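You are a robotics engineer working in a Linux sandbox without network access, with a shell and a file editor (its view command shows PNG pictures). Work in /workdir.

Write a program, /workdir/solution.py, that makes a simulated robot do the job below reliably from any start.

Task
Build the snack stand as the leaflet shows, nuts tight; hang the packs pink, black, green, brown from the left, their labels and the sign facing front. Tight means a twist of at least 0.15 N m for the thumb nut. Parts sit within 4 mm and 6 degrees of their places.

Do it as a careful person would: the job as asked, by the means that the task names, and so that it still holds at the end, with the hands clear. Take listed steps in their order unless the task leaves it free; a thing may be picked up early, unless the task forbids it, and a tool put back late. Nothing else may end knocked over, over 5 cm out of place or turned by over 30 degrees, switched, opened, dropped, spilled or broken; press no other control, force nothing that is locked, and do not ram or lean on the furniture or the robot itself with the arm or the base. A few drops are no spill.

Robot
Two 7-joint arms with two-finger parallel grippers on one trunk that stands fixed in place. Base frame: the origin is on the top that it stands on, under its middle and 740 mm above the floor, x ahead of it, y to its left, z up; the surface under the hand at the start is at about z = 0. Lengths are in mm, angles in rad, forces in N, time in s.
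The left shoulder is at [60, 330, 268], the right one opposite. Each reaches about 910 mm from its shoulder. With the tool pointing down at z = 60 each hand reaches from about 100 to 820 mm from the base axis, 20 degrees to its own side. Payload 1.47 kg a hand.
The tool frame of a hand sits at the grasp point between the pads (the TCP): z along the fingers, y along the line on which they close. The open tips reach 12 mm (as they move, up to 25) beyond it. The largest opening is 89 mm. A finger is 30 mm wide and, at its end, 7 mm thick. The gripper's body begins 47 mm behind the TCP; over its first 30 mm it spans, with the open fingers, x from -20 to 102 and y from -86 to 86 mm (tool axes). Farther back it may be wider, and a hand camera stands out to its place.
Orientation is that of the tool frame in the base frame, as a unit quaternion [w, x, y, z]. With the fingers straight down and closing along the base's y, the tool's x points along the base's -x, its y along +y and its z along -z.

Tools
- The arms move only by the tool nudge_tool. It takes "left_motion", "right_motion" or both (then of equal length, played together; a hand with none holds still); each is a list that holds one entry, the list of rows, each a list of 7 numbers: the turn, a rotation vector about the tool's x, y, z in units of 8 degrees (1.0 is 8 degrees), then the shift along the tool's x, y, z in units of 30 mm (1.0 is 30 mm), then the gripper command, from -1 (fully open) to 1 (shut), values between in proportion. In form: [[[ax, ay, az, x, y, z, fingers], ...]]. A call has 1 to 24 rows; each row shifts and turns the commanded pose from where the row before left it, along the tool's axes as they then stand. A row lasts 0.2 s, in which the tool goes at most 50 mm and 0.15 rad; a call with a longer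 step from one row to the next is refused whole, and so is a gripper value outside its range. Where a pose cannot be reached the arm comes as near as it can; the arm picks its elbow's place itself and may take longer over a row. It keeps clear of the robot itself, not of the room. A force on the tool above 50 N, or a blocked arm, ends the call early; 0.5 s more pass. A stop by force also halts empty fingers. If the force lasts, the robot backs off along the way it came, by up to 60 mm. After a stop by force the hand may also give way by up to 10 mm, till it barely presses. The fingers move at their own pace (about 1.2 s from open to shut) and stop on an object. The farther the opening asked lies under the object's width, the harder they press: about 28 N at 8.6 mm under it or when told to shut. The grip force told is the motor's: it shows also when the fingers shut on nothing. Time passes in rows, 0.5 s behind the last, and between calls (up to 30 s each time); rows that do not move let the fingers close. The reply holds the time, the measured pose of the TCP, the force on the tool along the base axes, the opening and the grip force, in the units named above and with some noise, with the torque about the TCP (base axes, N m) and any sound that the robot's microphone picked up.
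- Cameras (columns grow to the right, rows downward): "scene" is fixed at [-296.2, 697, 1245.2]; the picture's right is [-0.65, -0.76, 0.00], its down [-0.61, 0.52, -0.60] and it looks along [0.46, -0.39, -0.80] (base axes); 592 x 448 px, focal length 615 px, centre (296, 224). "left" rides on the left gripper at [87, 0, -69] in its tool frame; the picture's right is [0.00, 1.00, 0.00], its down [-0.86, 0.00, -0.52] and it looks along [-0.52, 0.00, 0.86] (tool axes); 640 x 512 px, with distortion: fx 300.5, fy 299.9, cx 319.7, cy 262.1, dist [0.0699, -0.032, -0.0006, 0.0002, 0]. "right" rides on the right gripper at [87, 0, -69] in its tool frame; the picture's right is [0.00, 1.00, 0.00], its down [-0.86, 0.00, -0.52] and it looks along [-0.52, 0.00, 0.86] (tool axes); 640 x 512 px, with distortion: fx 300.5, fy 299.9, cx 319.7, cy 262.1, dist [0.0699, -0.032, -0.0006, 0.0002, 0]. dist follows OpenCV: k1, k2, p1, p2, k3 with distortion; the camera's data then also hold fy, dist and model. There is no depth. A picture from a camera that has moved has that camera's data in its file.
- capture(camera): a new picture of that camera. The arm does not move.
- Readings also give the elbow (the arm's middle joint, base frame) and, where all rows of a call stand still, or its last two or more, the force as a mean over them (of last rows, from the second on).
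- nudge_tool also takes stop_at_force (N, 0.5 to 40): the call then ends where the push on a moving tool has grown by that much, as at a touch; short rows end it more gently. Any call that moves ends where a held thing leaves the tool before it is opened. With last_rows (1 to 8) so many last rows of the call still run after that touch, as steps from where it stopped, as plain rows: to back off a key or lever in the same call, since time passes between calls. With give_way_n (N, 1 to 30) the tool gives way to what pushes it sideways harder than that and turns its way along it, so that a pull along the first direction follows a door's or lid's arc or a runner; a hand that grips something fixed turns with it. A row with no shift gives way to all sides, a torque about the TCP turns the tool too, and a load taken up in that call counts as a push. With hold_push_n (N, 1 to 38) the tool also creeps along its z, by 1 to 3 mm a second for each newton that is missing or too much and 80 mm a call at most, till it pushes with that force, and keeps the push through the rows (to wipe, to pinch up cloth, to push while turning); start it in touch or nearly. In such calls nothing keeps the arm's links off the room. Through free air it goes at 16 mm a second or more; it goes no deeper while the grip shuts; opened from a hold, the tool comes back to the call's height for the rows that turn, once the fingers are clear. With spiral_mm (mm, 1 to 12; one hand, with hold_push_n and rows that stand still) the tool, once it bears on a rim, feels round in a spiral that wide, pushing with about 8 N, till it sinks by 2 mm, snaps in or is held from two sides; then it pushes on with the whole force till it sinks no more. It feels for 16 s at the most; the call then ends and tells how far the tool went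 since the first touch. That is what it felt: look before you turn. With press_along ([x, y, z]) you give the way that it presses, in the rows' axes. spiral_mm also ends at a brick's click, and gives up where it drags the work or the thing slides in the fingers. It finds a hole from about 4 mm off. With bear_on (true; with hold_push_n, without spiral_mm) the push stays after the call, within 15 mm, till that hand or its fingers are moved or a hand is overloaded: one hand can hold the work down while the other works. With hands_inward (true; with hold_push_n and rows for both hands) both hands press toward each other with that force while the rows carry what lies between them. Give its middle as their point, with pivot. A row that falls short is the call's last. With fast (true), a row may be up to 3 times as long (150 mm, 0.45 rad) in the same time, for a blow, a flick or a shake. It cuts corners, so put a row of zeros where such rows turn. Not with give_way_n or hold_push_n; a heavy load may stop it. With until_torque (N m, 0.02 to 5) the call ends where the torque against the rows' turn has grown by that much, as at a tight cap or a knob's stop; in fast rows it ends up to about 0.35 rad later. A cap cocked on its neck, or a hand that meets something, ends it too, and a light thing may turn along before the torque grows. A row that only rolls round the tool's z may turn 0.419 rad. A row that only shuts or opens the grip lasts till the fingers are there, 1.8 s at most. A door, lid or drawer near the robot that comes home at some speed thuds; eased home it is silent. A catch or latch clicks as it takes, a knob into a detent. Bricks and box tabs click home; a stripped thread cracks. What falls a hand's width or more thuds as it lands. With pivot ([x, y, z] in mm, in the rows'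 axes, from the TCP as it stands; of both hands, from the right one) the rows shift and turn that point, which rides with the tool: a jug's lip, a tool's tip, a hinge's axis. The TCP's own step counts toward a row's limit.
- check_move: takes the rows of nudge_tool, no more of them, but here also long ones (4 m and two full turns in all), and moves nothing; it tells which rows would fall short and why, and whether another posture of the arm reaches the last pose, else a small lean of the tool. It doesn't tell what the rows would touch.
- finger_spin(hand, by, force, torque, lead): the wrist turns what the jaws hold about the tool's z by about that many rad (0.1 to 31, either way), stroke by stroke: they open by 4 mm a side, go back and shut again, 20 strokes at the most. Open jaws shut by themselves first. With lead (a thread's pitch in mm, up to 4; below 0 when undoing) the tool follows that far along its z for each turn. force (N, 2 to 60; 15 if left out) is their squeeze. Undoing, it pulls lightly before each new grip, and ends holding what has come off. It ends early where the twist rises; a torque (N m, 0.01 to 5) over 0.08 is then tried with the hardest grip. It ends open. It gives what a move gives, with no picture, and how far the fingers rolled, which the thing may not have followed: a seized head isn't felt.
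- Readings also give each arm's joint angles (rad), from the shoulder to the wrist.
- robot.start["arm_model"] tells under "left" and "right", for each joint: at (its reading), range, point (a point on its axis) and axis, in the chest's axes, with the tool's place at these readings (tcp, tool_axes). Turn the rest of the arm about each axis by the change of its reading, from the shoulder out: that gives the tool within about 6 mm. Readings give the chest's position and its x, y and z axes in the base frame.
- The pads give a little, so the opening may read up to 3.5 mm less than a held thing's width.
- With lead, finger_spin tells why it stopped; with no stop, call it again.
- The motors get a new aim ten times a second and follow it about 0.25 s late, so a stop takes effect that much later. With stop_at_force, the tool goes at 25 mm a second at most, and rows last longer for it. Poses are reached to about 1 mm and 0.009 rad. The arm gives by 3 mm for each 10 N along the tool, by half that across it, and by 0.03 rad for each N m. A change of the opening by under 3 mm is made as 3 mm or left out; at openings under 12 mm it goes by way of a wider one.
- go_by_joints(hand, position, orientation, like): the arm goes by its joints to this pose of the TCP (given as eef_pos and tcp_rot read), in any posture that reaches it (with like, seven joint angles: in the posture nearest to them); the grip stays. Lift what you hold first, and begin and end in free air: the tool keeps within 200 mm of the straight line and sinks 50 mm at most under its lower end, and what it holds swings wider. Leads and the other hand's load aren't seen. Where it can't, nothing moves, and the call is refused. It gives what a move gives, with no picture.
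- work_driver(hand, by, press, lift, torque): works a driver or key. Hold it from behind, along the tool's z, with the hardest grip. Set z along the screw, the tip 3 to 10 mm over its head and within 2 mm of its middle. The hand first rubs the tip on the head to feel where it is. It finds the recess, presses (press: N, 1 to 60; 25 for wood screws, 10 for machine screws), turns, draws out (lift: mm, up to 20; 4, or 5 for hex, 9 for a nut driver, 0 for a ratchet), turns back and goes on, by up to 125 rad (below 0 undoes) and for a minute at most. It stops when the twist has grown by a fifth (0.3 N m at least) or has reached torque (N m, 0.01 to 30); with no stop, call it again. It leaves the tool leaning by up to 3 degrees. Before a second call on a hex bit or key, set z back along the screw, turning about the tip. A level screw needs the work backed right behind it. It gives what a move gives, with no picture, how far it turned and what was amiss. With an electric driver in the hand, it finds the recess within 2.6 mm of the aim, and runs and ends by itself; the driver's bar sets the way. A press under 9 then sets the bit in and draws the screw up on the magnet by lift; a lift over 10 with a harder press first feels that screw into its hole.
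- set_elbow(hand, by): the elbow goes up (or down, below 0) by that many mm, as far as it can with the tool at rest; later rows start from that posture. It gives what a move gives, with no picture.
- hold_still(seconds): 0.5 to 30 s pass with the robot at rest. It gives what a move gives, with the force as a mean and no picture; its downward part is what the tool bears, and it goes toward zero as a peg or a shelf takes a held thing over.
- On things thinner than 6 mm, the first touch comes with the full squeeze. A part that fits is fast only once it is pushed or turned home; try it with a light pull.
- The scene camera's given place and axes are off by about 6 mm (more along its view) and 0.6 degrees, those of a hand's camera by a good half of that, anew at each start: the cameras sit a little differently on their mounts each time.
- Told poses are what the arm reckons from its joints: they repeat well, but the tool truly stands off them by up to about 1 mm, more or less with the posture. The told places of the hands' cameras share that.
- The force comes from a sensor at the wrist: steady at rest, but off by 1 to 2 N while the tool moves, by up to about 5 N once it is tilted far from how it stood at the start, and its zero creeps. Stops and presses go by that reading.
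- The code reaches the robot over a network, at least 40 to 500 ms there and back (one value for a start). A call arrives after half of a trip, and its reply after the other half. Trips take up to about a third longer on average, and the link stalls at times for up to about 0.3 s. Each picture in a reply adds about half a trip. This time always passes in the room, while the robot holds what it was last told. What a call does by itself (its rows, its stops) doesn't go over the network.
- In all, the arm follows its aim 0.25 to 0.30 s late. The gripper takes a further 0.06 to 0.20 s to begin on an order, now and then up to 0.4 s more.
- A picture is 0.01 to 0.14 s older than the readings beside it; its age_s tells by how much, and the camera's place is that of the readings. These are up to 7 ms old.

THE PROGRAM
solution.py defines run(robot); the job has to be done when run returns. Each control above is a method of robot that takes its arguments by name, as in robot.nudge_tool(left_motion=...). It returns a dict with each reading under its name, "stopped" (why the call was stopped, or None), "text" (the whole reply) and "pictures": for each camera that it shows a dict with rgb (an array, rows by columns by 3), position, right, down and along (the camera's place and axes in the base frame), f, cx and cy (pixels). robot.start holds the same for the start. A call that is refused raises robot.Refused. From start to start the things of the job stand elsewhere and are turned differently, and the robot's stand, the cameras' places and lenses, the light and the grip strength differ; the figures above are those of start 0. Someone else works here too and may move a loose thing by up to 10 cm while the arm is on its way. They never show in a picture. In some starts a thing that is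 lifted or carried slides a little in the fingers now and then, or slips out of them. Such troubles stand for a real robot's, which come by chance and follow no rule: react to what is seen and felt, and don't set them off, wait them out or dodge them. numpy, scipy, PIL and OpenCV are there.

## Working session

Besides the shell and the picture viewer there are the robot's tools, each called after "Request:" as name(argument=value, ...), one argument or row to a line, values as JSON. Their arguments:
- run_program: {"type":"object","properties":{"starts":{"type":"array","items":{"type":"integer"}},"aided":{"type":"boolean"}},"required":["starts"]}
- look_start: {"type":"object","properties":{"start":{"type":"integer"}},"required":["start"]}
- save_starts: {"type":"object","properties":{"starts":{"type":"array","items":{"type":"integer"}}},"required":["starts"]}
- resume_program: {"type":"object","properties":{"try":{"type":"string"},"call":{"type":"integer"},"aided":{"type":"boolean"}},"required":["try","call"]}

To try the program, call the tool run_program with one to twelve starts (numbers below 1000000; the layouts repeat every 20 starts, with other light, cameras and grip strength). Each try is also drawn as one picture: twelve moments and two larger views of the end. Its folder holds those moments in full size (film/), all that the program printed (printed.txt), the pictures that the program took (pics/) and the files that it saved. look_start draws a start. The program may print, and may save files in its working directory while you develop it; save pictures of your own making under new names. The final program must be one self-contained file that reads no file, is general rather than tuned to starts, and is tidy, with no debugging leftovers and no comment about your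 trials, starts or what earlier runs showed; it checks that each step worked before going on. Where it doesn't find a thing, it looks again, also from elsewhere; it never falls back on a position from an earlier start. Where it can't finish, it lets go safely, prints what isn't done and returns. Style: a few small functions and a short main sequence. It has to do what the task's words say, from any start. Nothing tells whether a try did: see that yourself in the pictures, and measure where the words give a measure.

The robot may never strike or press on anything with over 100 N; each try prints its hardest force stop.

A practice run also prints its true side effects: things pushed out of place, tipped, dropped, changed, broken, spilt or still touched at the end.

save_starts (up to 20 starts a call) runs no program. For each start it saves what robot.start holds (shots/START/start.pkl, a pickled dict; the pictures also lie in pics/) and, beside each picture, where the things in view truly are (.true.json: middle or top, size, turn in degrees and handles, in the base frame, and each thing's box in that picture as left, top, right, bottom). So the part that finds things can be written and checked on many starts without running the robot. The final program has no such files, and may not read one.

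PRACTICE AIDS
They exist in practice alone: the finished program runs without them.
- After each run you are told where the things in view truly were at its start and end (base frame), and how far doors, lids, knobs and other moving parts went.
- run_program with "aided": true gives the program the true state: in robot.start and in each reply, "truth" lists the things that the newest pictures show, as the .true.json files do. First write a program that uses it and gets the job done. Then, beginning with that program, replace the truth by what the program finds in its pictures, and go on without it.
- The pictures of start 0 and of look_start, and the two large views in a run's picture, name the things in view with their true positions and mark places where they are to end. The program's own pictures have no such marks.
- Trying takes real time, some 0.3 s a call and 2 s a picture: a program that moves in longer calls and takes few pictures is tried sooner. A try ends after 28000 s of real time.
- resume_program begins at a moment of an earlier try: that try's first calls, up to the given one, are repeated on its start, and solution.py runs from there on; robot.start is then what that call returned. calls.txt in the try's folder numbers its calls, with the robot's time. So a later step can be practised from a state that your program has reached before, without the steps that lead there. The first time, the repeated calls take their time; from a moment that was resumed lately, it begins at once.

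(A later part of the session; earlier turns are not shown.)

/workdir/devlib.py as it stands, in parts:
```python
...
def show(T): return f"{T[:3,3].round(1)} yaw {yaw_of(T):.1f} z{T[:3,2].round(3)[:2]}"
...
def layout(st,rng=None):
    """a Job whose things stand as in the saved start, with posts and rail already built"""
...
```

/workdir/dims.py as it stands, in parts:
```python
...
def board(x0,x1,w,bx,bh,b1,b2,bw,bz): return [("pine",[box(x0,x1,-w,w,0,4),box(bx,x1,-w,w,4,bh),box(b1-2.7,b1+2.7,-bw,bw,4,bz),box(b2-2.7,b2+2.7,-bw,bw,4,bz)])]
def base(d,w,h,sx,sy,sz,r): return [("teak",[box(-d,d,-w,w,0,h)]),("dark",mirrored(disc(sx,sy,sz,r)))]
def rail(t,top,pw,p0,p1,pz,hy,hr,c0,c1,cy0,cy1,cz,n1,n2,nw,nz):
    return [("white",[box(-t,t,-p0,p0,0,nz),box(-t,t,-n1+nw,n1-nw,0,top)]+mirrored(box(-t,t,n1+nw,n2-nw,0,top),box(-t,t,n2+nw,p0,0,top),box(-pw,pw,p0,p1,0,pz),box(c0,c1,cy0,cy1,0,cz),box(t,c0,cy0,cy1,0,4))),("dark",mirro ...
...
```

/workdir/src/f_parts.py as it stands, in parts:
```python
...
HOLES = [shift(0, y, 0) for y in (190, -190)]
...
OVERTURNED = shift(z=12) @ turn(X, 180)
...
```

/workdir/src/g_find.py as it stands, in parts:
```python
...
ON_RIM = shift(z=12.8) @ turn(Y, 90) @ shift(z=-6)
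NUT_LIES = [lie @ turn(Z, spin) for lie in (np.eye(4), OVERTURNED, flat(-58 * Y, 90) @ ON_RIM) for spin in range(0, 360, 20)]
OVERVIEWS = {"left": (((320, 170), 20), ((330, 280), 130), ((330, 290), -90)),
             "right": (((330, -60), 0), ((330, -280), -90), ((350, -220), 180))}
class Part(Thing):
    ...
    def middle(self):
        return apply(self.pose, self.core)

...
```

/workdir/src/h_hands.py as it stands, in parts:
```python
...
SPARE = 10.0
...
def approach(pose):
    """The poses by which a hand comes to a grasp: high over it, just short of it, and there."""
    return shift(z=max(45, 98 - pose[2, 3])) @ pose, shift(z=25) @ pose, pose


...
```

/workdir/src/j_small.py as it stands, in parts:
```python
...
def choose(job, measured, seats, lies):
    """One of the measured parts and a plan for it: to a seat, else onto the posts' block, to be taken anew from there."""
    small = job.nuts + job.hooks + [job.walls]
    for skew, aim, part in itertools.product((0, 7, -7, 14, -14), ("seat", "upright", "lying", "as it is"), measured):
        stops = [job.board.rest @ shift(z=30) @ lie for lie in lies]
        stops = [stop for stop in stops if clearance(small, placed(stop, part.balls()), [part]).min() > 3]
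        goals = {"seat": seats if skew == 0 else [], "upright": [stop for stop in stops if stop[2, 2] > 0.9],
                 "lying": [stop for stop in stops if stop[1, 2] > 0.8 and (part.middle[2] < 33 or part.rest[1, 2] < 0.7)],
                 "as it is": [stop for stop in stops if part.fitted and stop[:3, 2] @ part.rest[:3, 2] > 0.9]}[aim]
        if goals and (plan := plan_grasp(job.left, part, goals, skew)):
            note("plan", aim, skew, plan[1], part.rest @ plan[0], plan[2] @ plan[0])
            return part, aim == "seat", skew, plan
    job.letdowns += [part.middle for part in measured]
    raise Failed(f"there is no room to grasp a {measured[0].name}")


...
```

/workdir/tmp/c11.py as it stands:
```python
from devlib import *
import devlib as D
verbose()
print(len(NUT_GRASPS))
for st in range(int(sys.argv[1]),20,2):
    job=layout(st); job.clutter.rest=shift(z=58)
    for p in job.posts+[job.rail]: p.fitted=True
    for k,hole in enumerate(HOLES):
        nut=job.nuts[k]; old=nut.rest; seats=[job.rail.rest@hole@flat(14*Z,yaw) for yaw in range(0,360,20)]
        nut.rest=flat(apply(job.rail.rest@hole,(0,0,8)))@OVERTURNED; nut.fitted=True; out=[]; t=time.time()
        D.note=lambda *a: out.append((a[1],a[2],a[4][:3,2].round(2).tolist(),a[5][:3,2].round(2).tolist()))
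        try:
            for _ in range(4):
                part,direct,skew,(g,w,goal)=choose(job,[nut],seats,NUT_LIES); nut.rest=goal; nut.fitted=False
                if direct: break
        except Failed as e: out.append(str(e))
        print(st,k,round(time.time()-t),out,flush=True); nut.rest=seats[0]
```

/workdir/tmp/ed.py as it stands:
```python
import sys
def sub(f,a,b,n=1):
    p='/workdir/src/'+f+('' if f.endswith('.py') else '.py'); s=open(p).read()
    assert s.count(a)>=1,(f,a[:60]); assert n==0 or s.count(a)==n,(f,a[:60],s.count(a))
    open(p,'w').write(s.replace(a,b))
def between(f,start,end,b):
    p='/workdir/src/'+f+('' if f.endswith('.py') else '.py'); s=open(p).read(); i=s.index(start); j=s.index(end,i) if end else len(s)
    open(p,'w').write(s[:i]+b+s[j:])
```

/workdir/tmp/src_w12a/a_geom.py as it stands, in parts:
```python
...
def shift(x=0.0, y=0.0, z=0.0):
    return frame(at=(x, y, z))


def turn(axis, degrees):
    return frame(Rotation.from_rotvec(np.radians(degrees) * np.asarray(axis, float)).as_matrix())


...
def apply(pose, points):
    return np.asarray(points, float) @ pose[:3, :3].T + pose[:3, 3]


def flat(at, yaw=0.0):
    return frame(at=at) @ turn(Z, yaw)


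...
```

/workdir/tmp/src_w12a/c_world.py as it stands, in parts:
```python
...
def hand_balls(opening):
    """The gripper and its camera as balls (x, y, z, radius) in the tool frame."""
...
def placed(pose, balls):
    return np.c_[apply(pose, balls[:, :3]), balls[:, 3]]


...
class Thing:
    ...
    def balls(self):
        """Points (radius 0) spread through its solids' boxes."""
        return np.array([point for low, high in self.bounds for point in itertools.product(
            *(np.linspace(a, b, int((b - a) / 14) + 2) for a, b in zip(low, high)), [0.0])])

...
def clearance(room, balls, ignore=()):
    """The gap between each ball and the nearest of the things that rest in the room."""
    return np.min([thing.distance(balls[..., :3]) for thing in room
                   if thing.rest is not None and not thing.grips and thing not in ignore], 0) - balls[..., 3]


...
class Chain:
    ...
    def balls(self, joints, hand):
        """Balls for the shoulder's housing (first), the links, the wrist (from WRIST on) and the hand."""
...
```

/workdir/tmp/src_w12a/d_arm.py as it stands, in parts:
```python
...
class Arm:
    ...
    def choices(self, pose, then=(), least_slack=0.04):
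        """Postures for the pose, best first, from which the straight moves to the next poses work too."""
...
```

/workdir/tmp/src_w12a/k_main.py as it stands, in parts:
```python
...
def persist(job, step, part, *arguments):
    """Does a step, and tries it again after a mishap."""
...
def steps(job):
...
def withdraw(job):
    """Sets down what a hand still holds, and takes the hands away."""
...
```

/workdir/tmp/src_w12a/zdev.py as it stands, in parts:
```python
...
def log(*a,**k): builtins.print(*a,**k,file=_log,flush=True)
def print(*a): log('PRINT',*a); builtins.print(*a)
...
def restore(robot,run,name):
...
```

```bash
cd /workdir && cat > tmp/e1.py <<'E'
from ed import *
sub('g_find','''NUT_LIES = [lie @ turn(Z, spin) for lie in (np.eye(4), OVERTURNED, flat(-58 * Y, 90) @ ON_RIM) for spin in range(0, 360, 20)]
''','''AT_EDGES = [turn(Z, yaw) @ shift(-edge) @ ON_RIM for yaw, edge in ((0, 14), (90, 58), (180, 14), (270, 58))]
NUT_LIES = [lie @ turn(Z, spin) for lie in (np.eye(4), OVERTURNED, *AT_EDGES) for spin in range(0, 360, 20)]
''')
sub('j_small','''        goals = {"seat": seats if skew == 0 else [], "upright": [stop for stop in stops if stop[2, 2] > 0.9],
                 "lying": [stop for stop in stops if stop[1, 2] > 0.8 and (part.middle[2] < 33 or part.rest[1, 2] < 0.7)],
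''','''        lying = [stop for stop in stops if (abs(stop[2, 2]) < 0.1 if part in job.nuts else stop[1, 2] > 0.8)]
        goals = {"seat": seats if skew == 0 else [], "upright": [stop for stop in stops if stop[2, 2] > 0.9],
                 "lying": lying if part.middle[2] < 33 or part.rest[1, 2] < 0.7 else [],
''')
E
PYTHONPATH=tmp python tmp/e1.py; (./py tmp/c11.py 0 > tmp/c1a.txt & ./py tmp/c11.py 1 > tmp/c1b.txt; wait); sort -n tmp/c1a.txt tmp/c1b.txt | tr -d "'(),"
```

```text
0 0 0 [lying 0 [-0.12 0.7 -0.71] [0.04 0.71 -0.71] seat 0 [-0.04 -0.81 -0.59] [-0.18 -0.56 -0.81]]
0 1 1 [lying 0 [-0.12 -0.7 -0.71] [0.04 0.71 -0.71] seat 0 [-0.04 -0.81 -0.59] [-0.36 -0.46 -0.81]]
1 0 0 [lying 0 [-0.12 0.7 -0.71] [0.05 -0.71 -0.71] seat 0 [-0.06 0.81 -0.59] [-0.08 -0.58 -0.81]]
1 1 1 [lying 0 [-0.35 -0.61 -0.71] [0.05 -0.71 -0.71] seat 0 [-0.06 0.81 -0.59] [-0.28 -0.52 -0.81]]
2 0 1 [lying 0 [-0.12 0.7 -0.71] [0.71 0.0 -0.71] lying 0 [0.71 -0.0 -0.71] [0.71 -0.0 -0.71] lying 0 [0.71 -0.0 -0.71] [0.71 -0.0 -0.71] lying 0 [0.71 -0.0 -0.71] [0.71 -0.0 -0.71]]
2 1 1 [lying 0 [-0.35 -0.61 -0.71] [0.71 -0.0 -0.71] lying 0 [0.71 -0.0 -0.71] [0.71 -0.0 -0.71] lying 0 [0.71 -0.0 -0.71] [0.71 -0.0 -0.71] lying 0 [0.71 -0.0 -0.71] [0.71 -0.0 -0.71]]
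3 0 0 [lying 0 [-0.12 0.7 -0.71] [0.09 -0.7 -0.71] seat 0 [-0.1 0.8 -0.59] [-0.08 -0.58 -0.81]]
3 1 1 [lying 0 [-0.35 -0.61 -0.71] [0.09 -0.7 -0.71] seat 0 [-0.1 0.8 -0.59] [-0.28 -0.52 -0.81]]
4 0 0 [lying 0 [-0.12 0.7 -0.71] [-0.04 -0.71 -0.71] seat 0 [0.04 0.81 -0.59] [-0.17 -0.56 -0.81]]
4 1 1 [lying 0 [-0.12 -0.7 -0.71] [-0.04 -0.71 -0.71] seat 0 [0.04 0.81 -0.59] [-0.35 -0.47 -0.81]]
5 0 0 [lying 0 [-0.12 0.7 -0.71] [-0.0 -0.71 -0.71] seat 0 [0.0 0.81 -0.59] [-0.08 -0.58 -0.81]]
5 1 1 [lying 0 [0.35 0.61 -0.71] [-0.0 -0.71 -0.71] seat 0 [0.0 0.81 -0.59] [0.28 0.52 -0.81]]
6 0 0 [lying 0 [-0.12 0.7 -0.71] [-0.12 -0.7 -0.71] seat 0 [0.14 0.8 -0.59] [-0.03 -0.59 -0.81]]
6 1 1 [lying 0 [-0.12 -0.7 -0.71] [-0.12 -0.7 -0.71] seat 0 [0.14 0.8 -0.59] [-0.23 -0.54 -0.81]]
7 0 0 [lying 0 [-0.12 0.7 -0.71] [-0.0 -0.71 -0.71] seat 0 [0.0 0.81 -0.59] [-0.14 -0.57 -0.81]]
7 1 1 [lying 0 [-0.12 -0.7 -0.71] [-0.0 -0.71 -0.71] seat 0 [0.0 0.81 -0.59] [-0.33 -0.49 -0.81]]
8 0 0 [lying 0 [-0.12 0.7 -0.71] [0.05 -0.71 -0.71] seat 0 [-0.06 0.81 -0.59] [-0.12 -0.57 -0.81]]
8 1 1 [lying 0 [-0.35 -0.61 -0.71] [0.05 -0.71 -0.71] seat 0 [-0.06 0.81 -0.59] [-0.31 -0.5 -0.81]]
9 0 0 [lying 0 [-0.12 0.7 -0.71] [-0.07 -0.7 -0.71] seat 0 [0.08 0.8 -0.59] [-0.11 -0.58 -0.81]]
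9 1 1 [lying 0 [-0.35 -0.61 -0.71] [-0.07 -0.7 -0.71] seat 0 [0.08 0.8 -0.59] [-0.3 -0.5 -0.81]]
10 0 0 [lying 0 [-0.12 0.7 -0.71] [0.01 -0.71 -0.71] seat 0 [-0.01 0.81 -0.59] [-0.14 -0.57 -0.81]]
10 1 1 [lying 0 [-0.12 -0.7 -0.71] [0.01 -0.71 -0.71] seat 0 [-0.01 0.81 -0.59] [-0.33 -0.49 -0.81]]
11 0 0 [lying 0 [-0.12 0.7 -0.71] [0.05 -0.71 -0.71] seat 0 [-0.06 0.81 -0.59] [-0.11 -0.58 -0.81]]
11 1 1 [lying 0 [-0.35 -0.61 -0.71] [0.05 -0.71 -0.71] seat 0 [-0.06 0.81 -0.59] [-0.3 -0.5 -0.81]]
12 0 0 [lying 0 [-0.12 0.7 -0.71] [-0.02 -0.71 -0.71] seat 0 [0.03 0.81 -0.59] [-0.1 -0.58 -0.81]]
12 1 1 [lying 0 [-0.35 -0.61 -0.71] [-0.02 -0.71 -0.71] seat 0 [0.03 0.81 -0.59] [0.45 0.38 -0.81]]
13 0 0 [lying 0 [-0.12 0.7 -0.71] [0.0 0.71 -0.71] seat 0 [-0.0 -0.81 -0.59] [-0.13 -0.57 -0.81]]
13 1 1 [lying 0 [-0.12 -0.7 -0.71] [0.0 0.71 -0.71] seat 0 [-0.0 -0.81 -0.59] [0.32 0.49 -0.81]]
14 0 1 [lying 0 [0.35 -0.61 -0.71] [-0.0 -0.71 -0.71] seat 0 [0.0 0.81 -0.59] [0.32 -0.49 -0.81]]
14 1 0 [lying 0 [0.12 0.7 -0.71] [-0.0 -0.71 -0.71] seat 0 [-0.0 0.81 -0.59] [-0.07 -0.58 -0.81]]
15 0 0 [lying 0 [-0.12 0.7 -0.71] [-0.0 -0.71 -0.71] seat 0 [0.0 0.81 -0.59] [-0.11 -0.58 -0.81]]
15 1 1 [lying 0 [-0.35 -0.61 -0.71] [-0.0 -0.71 -0.71] seat 0 [-0.0 0.81 -0.59] [0.46 0.37 -0.81]]
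16 0 0 [lying 0 [-0.12 0.7 -0.71] [-0.0 -0.71 -0.71] seat 0 [0.0 0.81 -0.59] [-0.11 -0.58 -0.81]]
16 1 1 [lying 0 [-0.35 -0.61 -0.71] [-0.0 -0.71 -0.71] seat 0 [-0.0 0.81 -0.59] [-0.3 -0.5 -0.81]]
17 0 2 [as it is 0 [-0.12 0.7 -0.71] [-0.11 0.7 -0.71] there is no room to grasp a thumb nut]
17 1 2 [as it is 0 [-0.12 -0.7 -0.71] [0.36 0.61 -0.71] there is no room to grasp a thumb nut]
18 0 0 [lying 0 [-0.12 0.7 -0.71] [-0.02 -0.71 -0.71] seat 0 [0.03 0.81 -0.59] [-0.05 -0.59 -0.81]]
18 1 1 [lying 0 [-0.12 -0.7 -0.71] [-0.02 -0.71 -0.71] seat 0 [0.03 0.81 -0.59] [-0.25 -0.53 -0.81]]
19 0 0 [lying 0 [-0.12 0.7 -0.71] [-0.0 -0.71 -0.71] seat 0 [0.0 0.81 -0.59] [-0.11 -0.58 -0.81]]
19 1 0 [lying 0 [0.35 0.61 -0.71] [-0.0 -0.71 -0.71] seat 0 [0.0 0.81 -0.59] [0.11 0.58 -0.81]]
9324
9324
```

```bash
cd /workdir && cat > tmp/c12.py <<'E'
from devlib import *
for st in map(int,sys.argv[1:]):
    job=layout(st); job.clutter.rest=shift(z=58)
    for p in job.posts+[job.rail]: p.fitted=True
    nut=job.nuts[0]; hole=HOLES[0]
    nut.rest=flat(apply(job.rail.rest@hole,(0,0,8)))@OVERTURNED; nut.fitted=True
    print(st,'board',show(job.board.rest),'base',show(job.base.rest))
    small = job.nuts + job.hooks + [job.walls]
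    for e in AT_EDGES:
        stop=job.board.rest @ shift(z=30) @ e
        print(stop[:3,2].round(1),'clear',round(clearance(small, placed(stop, nut.balls()), [nut]).min(),1))
        for cost,w,g in nut.grasps[-72:]:
            t=stop@g
            if t[2,2]<-0.7:
                b=placed(t,hand_balls(w+SPARE)); worst=sorted((round(min((clearance([th],b+(0,0,h,0))).min() for h in(-.5,5,12,25,45,70)),1),th.name) for th in job.room if th is not nut and th.rest is not None and th.name!='clutter')[:2]
                h2,*r2=approach(t)
                print('   ',t[:3,2].round(1),'cam',t[2,0].round(1),[(float(a),b) for a,b in worst],len(job.left.choices(h2,r2,.06)))
E
./py tmp/c12.py 2 17
```

```text
2 board [462. 175.   0.] yaw 0.0 z[0. 0.] base [ 281. -133.    0.] yaw 2.0 z[0. 0.]
[1. 0. 0.] clear 30.0
    [ 0.7  0.  -0.7] cam -0.7 [(1.3, 'parts board'), (3.2, 'hook')] 13
    [-0.7  0.  -0.7] cam 0.7 [(-12.4, 'leaflet'), (2.3, 'parts board')] 0
    [ 0.7 -0.  -0.7] cam 0.7 [(3.2, 'parts board'), (6.4, 'hook')] 12
    [-0.7 -0.  -0.7] cam -0.7 [(-20.7, 'leaflet'), (2.3, 'parts board')] 0
[0. 1. 0.] clear 10.9
    [ 0.   0.7 -0.7] cam -0.7 [(-3.3, 'sign'), (-2.1, 'hook')] 0
    [-0.  -0.7 -0.7] cam 0.7 [(2.3, 'parts board'), (9.9, 'hook')] 19
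    [ 0.   0.7 -0.7] cam 0.7 [(-2.1, 'hook'), (-0.9, 'sign')] 9
    [-0.  -0.7 -0.7] cam -0.7 [(2.3, 'parts board'), (3.4, 'hook')] 12
[-1.  0.  0.] clear 30.0
    [-0.7  0.  -0.7] cam -0.7 [(-44.5, 'leaflet'), (3.2, 'parts board')] 0
    [ 0.7 -0.  -0.7] cam 0.7 [(2.3, 'parts board'), (32.3, 'walls')] 16
    [-0.7  0.  -0.7] cam 0.7 [(-44.5, 'leaflet'), (3.2, 'parts board')] 0
    [ 0.7  0.  -0.7] cam -0.7 [(1.9, 'hook'), (2.3, 'parts board')] 15
[-0. -1.  0.] clear 6.5
    [-0.  -0.7 -0.7] cam -0.7 [(-4.5, 'hook'), (3.2, 'parts board')] 11
    [ 0.   0.7 -0.7] cam 0.7 [(2.3, 'parts board'), (16.3, 'hook')] 20
    [-0.  -0.7 -0.7] cam 0.7 [(-4.5, 'hook'), (3.2, 'parts board')] 19
    [ 0.   0.7 -0.7] cam -0.7 [(2.3, 'parts board'), (7.3, 'hook')] 13
17 board [464.5 268.    0. ] yaw -1.0 z[0. 0.] base [274. -76.   0.] yaw -3.0 z[0. 0.]
[ 1. -0.  0.] clear 30.0
    [ 0.7 -0.  -0.7] cam -0.7 [(1.3, 'parts board'), (2.5, 'hook')] 0
    [-0.7  0.  -0.7] cam 0.7 [(-12.5, 'leaflet'), (2.3, 'parts board')] 0
    [ 0.7 -0.  -0.7] cam 0.7 [(3.2, 'parts board'), (6.4, 'hook')] 0
    [-0.7  0.  -0.7] cam -0.7 [(-20.7, 'leaflet'), (2.3, 'parts board')] 0
[0. 1. 0.] clear 30.0
    [ 0.   0.7 -0.7] cam -0.7 [(-8.4, 'sign'), (3.2, 'parts board')] 0
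    [-0.  -0.7 -0.7] cam 0.7 [(2.3, 'parts board'), (27.0, 'hook')] 21
    [ 0.   0.7 -0.7] cam 0.7 [(0.2, 'sign'), (3.2, 'parts board')] 20
    [-0.  -0.7 -0.7] cam -0.7 [(-1.1, 'hook'), (2.3, 'parts board')] 14
[-1.  0.  0.] clear 30.0
    [-0.7  0.  -0.7] cam -0.7 [(-44.5, 'leaflet'), (3.2, 'parts board')] 0
    [ 0.7 -0.  -0.7] cam 0.7 [(2.3, 'parts board'), (32.3, 'walls')] 0
    [-0.7  0.  -0.7] cam 0.7 [(-44.5, 'leaflet'), (3.2, 'parts board')] 0
    [ 0.7 -0.  -0.7] cam -0.7 [(1.7, 'hook'), (2.3, 'parts board')] 0
[-0. -1.  0.] clear 2.0
    [-0.  -0.7 -0.7] cam -0.7 [(3.2, 'parts board'), (6.6, 'hook')] 13
    [ 0.   0.7 -0.7] cam 0.7 [(2.3, 'parts board'), (16.8, 'hook')] 19
    [-0.  -0.7 -0.7] cam 0.7 [(3.2, 'parts board'), (6.6, 'hook')] 21
    [ 0.   0.7 -0.7] cam -0.7 [(2.3, 'parts board'), (16.8, 'hook')] 12
```

```bash
cd /workdir && cat > tmp/e1.py <<'E'
from ed import *
sub('g_find','''AT_EDGES = [turn(Z, yaw) @ shift(-edge) @ ON_RIM for yaw, edge in ((0, 14), (90, 58), (180, 14), (270, 58))]
''','''AT_EDGES = [flat((x, 58 * side, 0), -90 * side) @ ON_RIM for x in (0, 10, -10) for side in (1, -1)]
''')
E
PYTHONPATH=tmp python tmp/e1.py; (./py tmp/c11.py 0 > tmp/c1a.txt & ./py tmp/c11.py 1 > tmp/c1b.txt; wait); sort -n tmp/c1a.txt tmp/c1b.txt | sed -E 's/\[-?[0-9][^]]*\],? ?//g' | tr -d "'(),[]" | paste - - - -; cat exp.py src/zdev.py; cat runs/038_start245/calls.txt | sed -n 115,125p | cut -c1-150
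```

```text
0 0 0 lying 0  seat 0 	0 1 1 lying 0  seat 0 	1 0 0 lying 0  seat 0 	1 1 1 lying 0  seat 0 
2 0 0 lying 0  seat 0 	2 1 2 lying 0  seat 0 	3 0 1 lying 0  seat 0 	3 1 1 lying 0  seat 0 
4 0 1 lying 0  seat 0 	4 1 1 lying 0  seat 0 	5 0 0 lying 0  seat 0 	5 1 1 lying 0  seat 0 
6 0 0 lying 0  seat 0 	6 1 1 lying 0  seat 0 	7 0 0 lying 0  seat 0 	7 1 1 lying 0  seat 0 
8 0 0 lying 0  seat 0 	8 1 1 lying 0  seat 0 	9 0 0 lying 0  seat 0 	9 1 1 lying 0  seat 0 
10 0 0 lying 0  seat 0 	10 1 1 lying 0  seat 0 	11 0 0 lying 0  seat 0 	11 1 1 lying 0  seat 0 
12 0 0 lying 0  seat 0 	12 1 1 lying 0  seat 0 	13 0 1 lying 0  seat 0 	13 1 1 lying 0  seat 0 
14 0 1 lying 0  seat 0 	14 1 0 lying 0  seat 0 	15 0 0 lying 0  seat 0 	15 1 1 lying 0  seat 0 
16 0 0 lying 0  seat 0 	16 1 1 lying 0  seat 0 	17 0 1 lying 0  seat 0 	17 1 2 lying 0  seat 0 
18 0 0 lying 0  seat 0 	18 1 1 lying 0  seat 0 	19 0 0 lying 0  seat 0 	19 1 1 lying 0  seat 0 
9324	9324		
_run=run
def run(robot):
    try: _run(robot)
    except Exception as e:
        log(traceback.format_exc()); builtins.print('CRASH',repr(e)[:200])
# development wrappers: logging + picture dumps + checkpoints
import pickle,builtins,time,os,traceback
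np.set_printoptions(precision=3,suppress=True,linewidth=200)
_log=open('log.txt','w')
def log(*a,**k): builtins.print(*a,**k,file=_log,flush=True)
def print(*a): log('PRINT',*a); builtins.print(*a)
def show(T): return f"{T[:3,3].round(1)} y{yaw_of(T):.1f} z{T[:3,2].round(3)[:2]}"
def note(*a): log('    *',*[show(x) if np.shape(x)==(4,4) else round(float(x),2) if isinstance(x,(float,np.floating)) else x for x in a])
_N=[0]; CAP=[2500]
_call=Arm.call
def call(self,control,**kw):
    if self.reading['t']>CAP[0]: raise RuntimeError('dev time cap')
    _N[0]+=1
    try: s=_call(self,control,**kw)
    except self.robot.Refused as e:
        _N[0]-=1; log('   REFUSED',control,np.round(kw.get('position',[]),0),np.round(kw.get('like',[]),2),str(e)[:300]); raise
    o={k:v for k,v in kw.items() if k not in('left_motion','right_motion','position','orientation','like','hand')}
    r=self.reading; _TRUTH.append((_N[0],r.get('truth')))
    extra=[l for l in r['text'].split('\n') if not l.startswith(('t:','left_','right_','chest','left joints','right joints','stopped'))]
    for a in [self]+[self.other]*(self.other.side+'_motion' in kw):
        T=a.pose; n=len(kw.get(a.side+'_motion',[[]])[0])
        log(f"  #{_N[0]} {a.side[0]} {control[:5]}{n or ''} t{r['t']} p{T[:3,3].round(1)} y{yaw_of(T@DOWN):.1f} z{T[:3,2].round(3)[:2]} w{a.width}/{r[a.side+'_gripper_force']:.0f} F{a.force} M{a.torque}",(str(a.joints.round(1))+('' if np.abs(a.joints-kw['like']).max()<0.15 else ' UNLIKE '+str(np.round(kw['like'],1)))) if control[:2]=='go' else '',o or '',(s or '')[:170],' | '.join(extra)[:300])
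    return s
Arm.call=call
_TRUTH=[]
_cap=Arm.capture
class _Spy:
    def __init__(s,robot): s.robot=robot
    def capture(s,**k): s.r=s.robot.capture(**k); return s.r
def capture(self,name=None):
    _N[0]+=1
    robot=self.robot; self.robot=spy=_Spy(robot); p=_cap(self); self.robot=robot
    r=dict(spy.r); data=dict(r['pictures'][self.side]); r['pictures']={self.side:data}; p.truth=r.get('truth')
    r['side']=self.side; r['reading']={k:v for k,v in self.reading.items() if k not in('pictures','text','truth','arm_model')}; r['mount']=self.mount; r['aim']=self.aim
    r['things']=[(t.name,t.pose,{a.side:g for a,g in t.grips.items()}) for t in self.room]; r['other']=(self.other.pose,self.other.width)
    name=name or '%03d%s'%(_N[0],self.side[0]); p.name=name
    cv2.imwrite(name+'.png',data['rgb'][...,::-1]); data['rgb']=None
    pickle.dump(r,open(name+'.pkl','wb')); log(f'  #{_N[0]} picture',name)
    return p
Arm.capture=capture
def checkpoint(job,name):
    log(f'== {name} after call {_N[0]} t{job.left.reading["t"]} cpu{time.process_time():.0f}')
    pickle.dump(dict(n=_N[0],things=[(t.rest,{a.side:g for a,g in t.grips.items()}) for t in job.room],arms={a.side:(a.aim,a.asked,a.mount) for a in(job.left,job.right)},model=job.left.reading['arm_model'],fitted=[getattr(t,'fitted',None) for t in job.room],extra=[{k:getattr(t,k) for k in('origin','goal','misses') if hasattr(t,k)} for t in job.room],narrow=[a.narrowest for a in job.arms],reading={k:v for k,v in job.left.reading.items() if k not in('pictures','truth')},
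        pictures=[getattr(p,'name',None) for p in getattr(job,'pictures',[])],dir=getattr(job,'picdir',os.getcwd())),open(f'state_{name}.pkl','wb'))
def restore(robot,run,name):
    s=pickle.load(open(f'/workdir/runs/{run}/state_{name}.pkl','rb'))
    class R: start={**s['reading'],**robot.start,'pictures':pickle.load(open('/workdir/shots/0/start.pkl','rb'))['pictures']}; Refused=robot.Refused
    job=Job(R); _N[0]=s['n']
    for a in(job.left,job.right): a.robot=robot; a.aim,a.asked,a.mount=s['arms'][a.side]
    for t,(rest,g) in zip(job.room,s['things']): t.rest=rest; t.grips={getattr(job,k):v for k,v in g.items()}
    for t,f in zip(job.room,s.get('fitted',())): t.fitted=f
    for t,e in zip(job.room,s.get('extra',())): t.__dict__.update(e)
    for a,n in zip(job.arms,s.get('narrow',())): a.narrowest=n
    if 'extra' not in s and name not in('survey','posts'):
        for t in job.posts+[job.rail]: t.fitted=True
    job.surveys=1
    return job

def drive(robot,run=None,name=None,first=0,last=99):
    """runs steps first..last, from a checkpoint if given"""
    if run: job=restore(robot,run,name)
    else: job=Job(robot)
    for k,(step,*args) in enumerate(steps(job)):
        if first<=k<=last:
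            persist(job,step,*args)
    withdraw(job); checkpoint(job,'end')
    return job

_persist=persist
def persist(job,step,part,*a):
    k=next(k for k,s in enumerate(steps(job)) if s[0] is step and s[1] is part)
    log(f'-- step {k} {step.__name__}')
    try: _persist(job,step,part,*a)
    except Exception: log(traceback.format_exc()); raise
    checkpoint(job,f's{k+1}')
_survey=survey
def survey(job):
    first=not job.surveys; _survey(job)
    if first: checkpoint(job,'s0')
115 254.3 s go_by_joints
116 254.5 s capture
117 256.0 s nudge_tool
118 261.7 s nudge_tool
119 262.8 s nudge_tool
120 264.6 s nudge_tool
121 264.8 s capture
122 267.3 s go_by_joints
123 267.5 s capture
124 270.1 s go_by_joints
125 270.2 s capture
```

```bash
cd /workdir && cat lg; grep -n -E "PRINT|^--|^==|plan|round up|enter" runs/038_start245/log.txt | sed -n '/step 4/,$p' | cut -c1-170 | head -50; grep -E "^  #(18[0-9]|19[0-3]) " runs/038_start245/log.txt | cut -c1-140; cat build.py
```

```text
#!/bin/bash
# lg run [from-pattern] [lines] : compact log view
f=$(ls -d /workdir/runs/$1* | tail -1)/log.txt
if [ -n "$2" ]; then sed -n "/$2/,\$p" $f; else cat $f; fi | head -${3:-400} | sed -E 's/\[ +/[/g; s/ +\]/]/g; s/ +/ /g; s/ M\[-?0\.[0-9]* -?0\.[0-9]* -?0\.[0-9]*\] \[/ [/; s/the force on the tool changed by as much.*/F/; s/\{.stop_at_force.: ([0-9.]+)\}/saf\1/' | cut -c1-${W:-190}
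199:-- step 4 set_nut
206:    * round up thumb nut [185. 293.  10.] [185.1 293.    4.2] y0.1 z[-0.005 -0.009] 0.89
207:    * round up hook [348. 293.  27.] [349.6 291.1  11.9] y-92.7 z[-0.098  0.13 ] 0.5
208:    * round up hook [271. 294.  26.] [270.1 293.6  11. ] y2.1 z[ 0.056 -0.002] 0.5
209:    * round up hook [253. 404.  10.] [238.2 402.3  10.7] y97.9 z[0.988 0.139] 0.5
210:    * round up hook [325. 410.   8.] [315.  397.6   7.3] y65.8 z[0.628 0.778] 0.5
212:    * plan seat 0 25.6 [188.  295.4  34. ] y40.2 z[-0.307 -0.253] [ 251.5 -170.4  221.2] y-119.0 z[0.188 0.355]
225:PRINT thumb nut: stopped (left hand): the held thing left the tool; the commanded pose is now the measured one
227:PRINT thumb nut: it slipped from the left hand
255:    * round up thumb nut [288. 401.   8.] [288.4 399.6   2.5] y-90.1 z[-0.018  0.173] 0.83
256:    * round up hook [348. 293.  27.] [348.7 291.7  11.5] y-92.4 z[-0.064  0.099] 0.79
257:    * round up hook [271. 294.  27.] [269.4 294.1  11.3] y0.9 z[ 0.083 -0.029] 0.78
258:    * round up hook [253. 404.  10.] [238.2 402.   11.5] y98.3 z[0.984 0.15 ] 0.74
259:    * round up hook [325. 409.   7.] [314.9 397.4   6.8] y48.2 z[0.633 0.774] 0.65
275:    * round up thumb nut [288. 400.   8.] [287.6 399.    2.4] y-84.5 z[0.008 0.167] 0.8
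276:    * round up hook [252. 402.  11.] [237.1 399.5  12.3] y98.2 z[0.982 0.149] 0.67
277:    * round up hook [324. 407.   8.] [314.8 395.2   7.4] y32.5 z[0.619 0.785] 0.61
278:    * round up hook [348. 293.  27.] [348.7 291.7  11.5] y-92.4 z[-0.064  0.099] 0.5
279:    * round up hook [271. 294.  27.] [269.4 294.1  11.3] y0.9 z[ 0.083 -0.029] 0.5
281:    * plan seat 0 25.6 [287.8 404.   31.4] y-164.9 z[-0.008 -0.167] [ 253.4 -166.9  220.7] y-98.8 z[-0.009 -0.001]
298:    * enter -2.13
319:PRINT thumb nut: the thumb nut doesn't sit as it should
346:    * round up thumb nut [172. 614.   7.] [172.2 614.1   0.7] y-7.2 z[0.028 0.027] 0.5
347:    * round up hook [271. 294.  26.] [270.2 293.9  11.2] y1.2 z[ 0.064 -0.023] 0.78
348:    * round up hook [348. 293.  27.] [348.7 291.6  11.5] y-92.4 z[-0.042  0.101] 0.78
349:    * round up hook [254. 404.  10.] [238.6 401.7  11.7] y98.2 z[0.984 0.149] 0.75
350:    * round up hook [324. 409.   8.] [315.  396.6   7.4] y99.3 z[0.613 0.79 ] 0.62
367:    * round up thumb nut [218. 627.  10.] [217.3 625.    4.5] y51.2 z[0.184 0.271] 0.38
368:    * round up hook [348. 293.  27.] [348.7 291.6  11.5] y-92.4 z[-0.042  0.101] 0.5
369:    * round up hook [271. 294.  26.] [270.2 293.9  11.2] y1.2 z[ 0.064 -0.023] 0.5
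370:    * round up hook [254. 404.  10.] [238.6 401.7  11.7] y98.2 z[0.984 0.149] 0.5
371:    * round up hook [324. 409.   8.] [315.  396.6   7.4] y99.3 z[0.613 0.79 ] 0.5
378:    * round up thumb nut [194. 568.   7.] [193.6 569.3   1.3] y59.2 z[-0.011 -0.229] 0.36
379:    * round up hook [348. 293.  27.] [348.7 291.6  11.5] y-92.4 z[-0.042  0.101] 0.5
380:    * round up hook [271. 294.  26.] [270.2 293.9  11.2] y1.2 z[ 0.064 -0.023] 0.5
381:    * round up hook [254. 404.  10.] [238.6 401.7  11.7] y98.2 z[0.984 0.149] 0.5
382:    * round up hook [324. 409.   8.] [315.  396.6   7.4] y99.3 z[0.613 0.79 ] 0.5
401:    * round up thumb nut [202. 463.  12.] [202.2 463.    5.9] y82.8 z[0.    0.054] 0.42
402:    * round up hook [348. 293.  26.] [349.4 291.7  10.9] y-91.9 z[-0.079  0.104] 0.78
403:    * round up hook [271. 293.  27.] [268.9 292.1  11.5] y-88.3 z[0.121 0.08 ] 0.74
404:    * round up hook [253. 404.  11.] [238.3 401.7  12.2] y98.4 z[0.983 0.156] 0.74
405:    * round up hook [325. 409.   7.] [315.  397.    7.3] y51.5 z[0.635 0.773] 0.61
412:    * round up thumb nut [216. 526.   9.] [216.4 524.4   3.5] y-0.1 z[-0.011  0.263] 0.36
413:    * round up hook [253. 402.  10.] [237.5 399.5  11.5] y97.3 z[0.987 0.134] 0.65
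414:    * round up hook [348. 293.  27.] [349.4 291.7  11.6] y-91.9 z[-0.079  0.104] 0.5
415:    * round up hook [271. 293.  27.] [268.9 292.1  11.5] y-88.3 z[0.121 0.08 ] 0.5
416:    * round up hook [325. 409.   7.] [315.  397.    7.3] y51.5 z[0.635 0.773] 0.5
423:    * round up thumb nut [204. 523.   9.] [202.7 523.2   3.1] y37.7 z[0.179 0.036] 0.41
424:    * round up hook [348. 293.  27.] [349.4 291.7  11.6] y-91.9 z[-0.079  0.104] 0.5
425:    * round up hook [271. 293.  27.] [268.9 292.1  11.5] y-88.3 z[0.121 0.08 ] 0.5
  #180 l nudge9 t420.0 p[287.1 403.3  31.4] y15.6 z[-0.009 -0.17 ] w36.0/0 F[ 0.1 -0.2 -0.3] M[0.04 0.01 0.  ]  {'stop_at_force': 6}  
  #181 l nudge1 t421.3 p[287.  403.3  31.4] y15.6 z[-0.009 -0.17 ] w25.1/28 F[0.2 0.  0. ] M[-0.01  0.02  0.  ]    
  #182 l nudge6 t423.2 p[287.  403.4  55.6] y15.6 z[-0.009 -0.17 ] w25.1/28 F[ 0.2  0.3 -0.2] M[-0.03  0.03  0.  ]    
  #183 l nudge2 t424.4 p[286.6 402.8 114.4] y15.5 z[-0.011 -0.17 ] w25.1/28 F[ 0.2  0.2 -0.8] M[-0.03  0.01 -0.01]    
  #184 l go_by t427.4 p[405.9 174.1 207.6] y-132.5 z[-0.076 -0.07 ] w25.1/28 F[ 0.1  0.2 -0.1] M[-0.03 -0.01  0.01] [ 0.3 -0.2  0.   2.4  0.
  #185 l go_by t430.2 p[ 256.8 -142.7  266.1] y81.2 z[-0.006 -0.005] w25.1/28 F[-0.2 -0.1 -0.1] M[ 0.03 -0.03  0.  ] [ 1.   0.1  0.1  1.8 -0
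  #186 picture 186l
  #187 l nudge2 t431.9 p[ 255.5 -168.5  266.2] y81.4 z[-0.006 -0.005] w25.1/28 F[-0.1  0.  -0.3] M[ 0.01 -0.03  0.01]    
  #188 l nudge24 t437.4 p[ 255.4 -168.2  219.7] y81.4 z[-0.006 -0.005] w25.1/28 F[-0.1  0.1 -0.3] M[-0.01 -0.03  0.  ]  {'stop_at_force': 3.
  #189 l nudge1 t438.7 p[ 255.4 -168.1  219.7] y81.4 z[-0.006 -0.005] w35.6/0 F[-0.1  0.   0. ] M[ 0.   -0.04  0.  ]    
  #190 l nudge5 t440.5 p[ 254.7 -167.9  279.4] y81.4 z[-0.006 -0.005] w35.6/0 F[-0.1  0.3 -0.4] M[-0.04 -0.02  0.  ]    
  #191 picture 191l
  #192 l go_by t444.3 p[211.4 -90.8 376.9] y-60.1 z[ 0.239 -0.422] w35.6/0 F[ 0.1  0.  -0.2] M[ 0.   -0.01  0.01] [ 1.5 -0.5 -0.2  2.3 -0.3 
  #193 picture 193l
# build.py [dev]: solution.py from src (notes stripped); with dev: notes kept + logging wrappers
import glob,re,sys
dev=len(sys.argv)>1
s=''.join(open(f).read() for f in sorted(glob.glob('/workdir/src/[a-y]_*.py')))
if dev: s+='\n\n'+open('/workdir/src/zdev.py').read()+'\n'+open('/workdir/exp.py').read()
else: s=re.sub(r'^ *note\(.*\)\n','',s,flags=re.M); assert 'note(' not in s
open('/workdir/solution.py','w').write(s); compile(s,'solution.py','exec'); print(len(s.split('\n')),'lines',len(s),'chars')
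```

```bash
cd /workdir && grep -E "^  #(17[0-9]) " runs/038_start245/log.txt | cut -c1-110; cat > exp.py <<'E'
def run(robot):
    try:
        job=restore(robot,'038_start245','s4')
        for a in job.arms: a.aim,a.asked=a.pose,a.width
        job.nuts[1].rest=flat((288,400,2))
        for k,(step,*args) in enumerate(steps(job)):
            if 4<=k<=6: persist(job,step,*args)
        withdraw(job)
    except Exception as e:
        log(traceback.format_exc()); builtins.print('CRASH',repr(e)[:200])
E
python build.py dev
```

```text
  #170 picture 170l
  #171 l go_by t393.8 p[288.5 399.5 161.7] y89.8 z[0.    0.152] w88.7/0 F[-0.2  0.5 -0.2] M[-0.06 -0.03 -0.01]
  #172 picture 172l
  #173 l go_by t400.2 p[287.4 400.6 161.6] y0.0 z[0.156 0.   ] w88.7/0 F[-0.1  0.   0. ] M[ 0.01 -0.01 -0.01] 
  #174 picture 174l
  #175 l nudge1 t411.7 p[287.4 400.6 161.6] y-0.1 z[0.156 0.002] w36.0/0 F[0.  0.2 0.3] M[-0.03  0.01  0.  ]  
  #176 l nudge1 t412.8 p[287.4 400.6 161.6] y-0.1 z[0.156 0.002] w36.0/0 F[-0.2  0.3  0.3] M[-0.03 -0.03 -0.01
  #177 l go_by t414.6 p[288.  404.1  97.8] y15.2 z[-0.011 -0.172] w36.0/0 F[-0.3 -0.1 -0.5] M[ 0.   -0.05  0.0
  #178 picture 178l
  #179 l nudge9 t417.4 p[287.1 403.5  55.9] y15.6 z[-0.009 -0.17 ] w36.0/0 F[-0.3  0.2 -0.2] M[-0.03 -0.06  0.
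1781 lines 91666 chars
```

Request:
resume_program(
  try="038_start245",
  call=174,
)

```text
start 245: the program ran to its end; ended at 1067 s after 230 calls; force stops 0; side effects: none; picture: runs/040_start245/film.png
truly, at the start (base frame, mm): stand base middle [228.0, 23.0, 18.0], turned -88.0 degrees; post middle [412.0, 357.0, 101.0], turned -90.0 degrees; post middle [412.0, 293.0, 101.0], turned -90.0 degrees; notched rail middle [362.0, -35.0, 29.0], turned -85.0 degrees; stand sign middle [419.0, -30.0, 50.0], turned -85.0 degrees; hook middle [256.0, 380.0, 9.0], turned 112.0 degrees; pink wafer hang pack middle [335.0, -338.0, 77.0], turned -85.0 degrees; hook middle [250.0, 293.0, 27.0], turned -90.0 degrees; spiral biscuit hang pack middle [211.0, -348.0, 77.0], turned -85.0 degrees; hook middle [325.0, 408.0, 30.0], turned -39.0 degrees; green wafer hang pack middle [397.0, -332.0, 77.0], turned -85.0 degrees; hook middle [325.0, 293.0, 26.0], turned -90.0 degrees; chocolate wafer hang pack middle [274.0, -343.0, 77.0], turned -85.0 degrees; thumb nut middle [185.0, 357.0, 10.0], turned -90.0 degrees; thumb nut middle [185.0, 293.0, 10.0], turned -90.0 degrees; rail rest middle [383.0, -33.0, 13.0], turned -85.0 degrees
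truly, at the end (base frame, mm): stand base middle [228.0, 23.0, 18.0], turned -88.0 degrees; post middle [245.0, 213.0, 103.0], turned 165.0 degrees; post middle [255.0, -166.0, 103.0], turned -163.0 degrees; notched rail middle [256.0, 23.0, 193.0], turned -89.0 degrees; stand sign middle [419.0, -30.0, 50.0], turned -85.0 degrees; hook middle [256.0, 380.0, 9.0], turned 112.0 degrees; pink wafer hang pack middle [335.0, -338.0, 77.0], turned -85.0 degrees; hook middle [250.0, 293.0, 27.0], turned -90.0 degrees; spiral biscuit hang pack middle [211.0, -348.0, 77.0], turned -85.0 degrees; hook middle [325.0, 408.0, 30.0], turned -39.0 degrees; green wafer hang pack middle [397.0, -332.0, 77.0], turned -85.0 degrees; hook middle [325.0, 293.0, 27.0], turned -90.0 degrees; chocolate wafer hang pack middle [274.0, -343.0, 77.0], turned -85.0 degrees; thumb nut middle [245.0, 213.0, 192.0], turned -2.0 degrees; thumb nut middle [256.0, -166.0, 192.0], turned 138.0 degrees
thumb nut: the thumb nut doesn't sit as it should
thumb nut: the thumb nut doesn't go in
```

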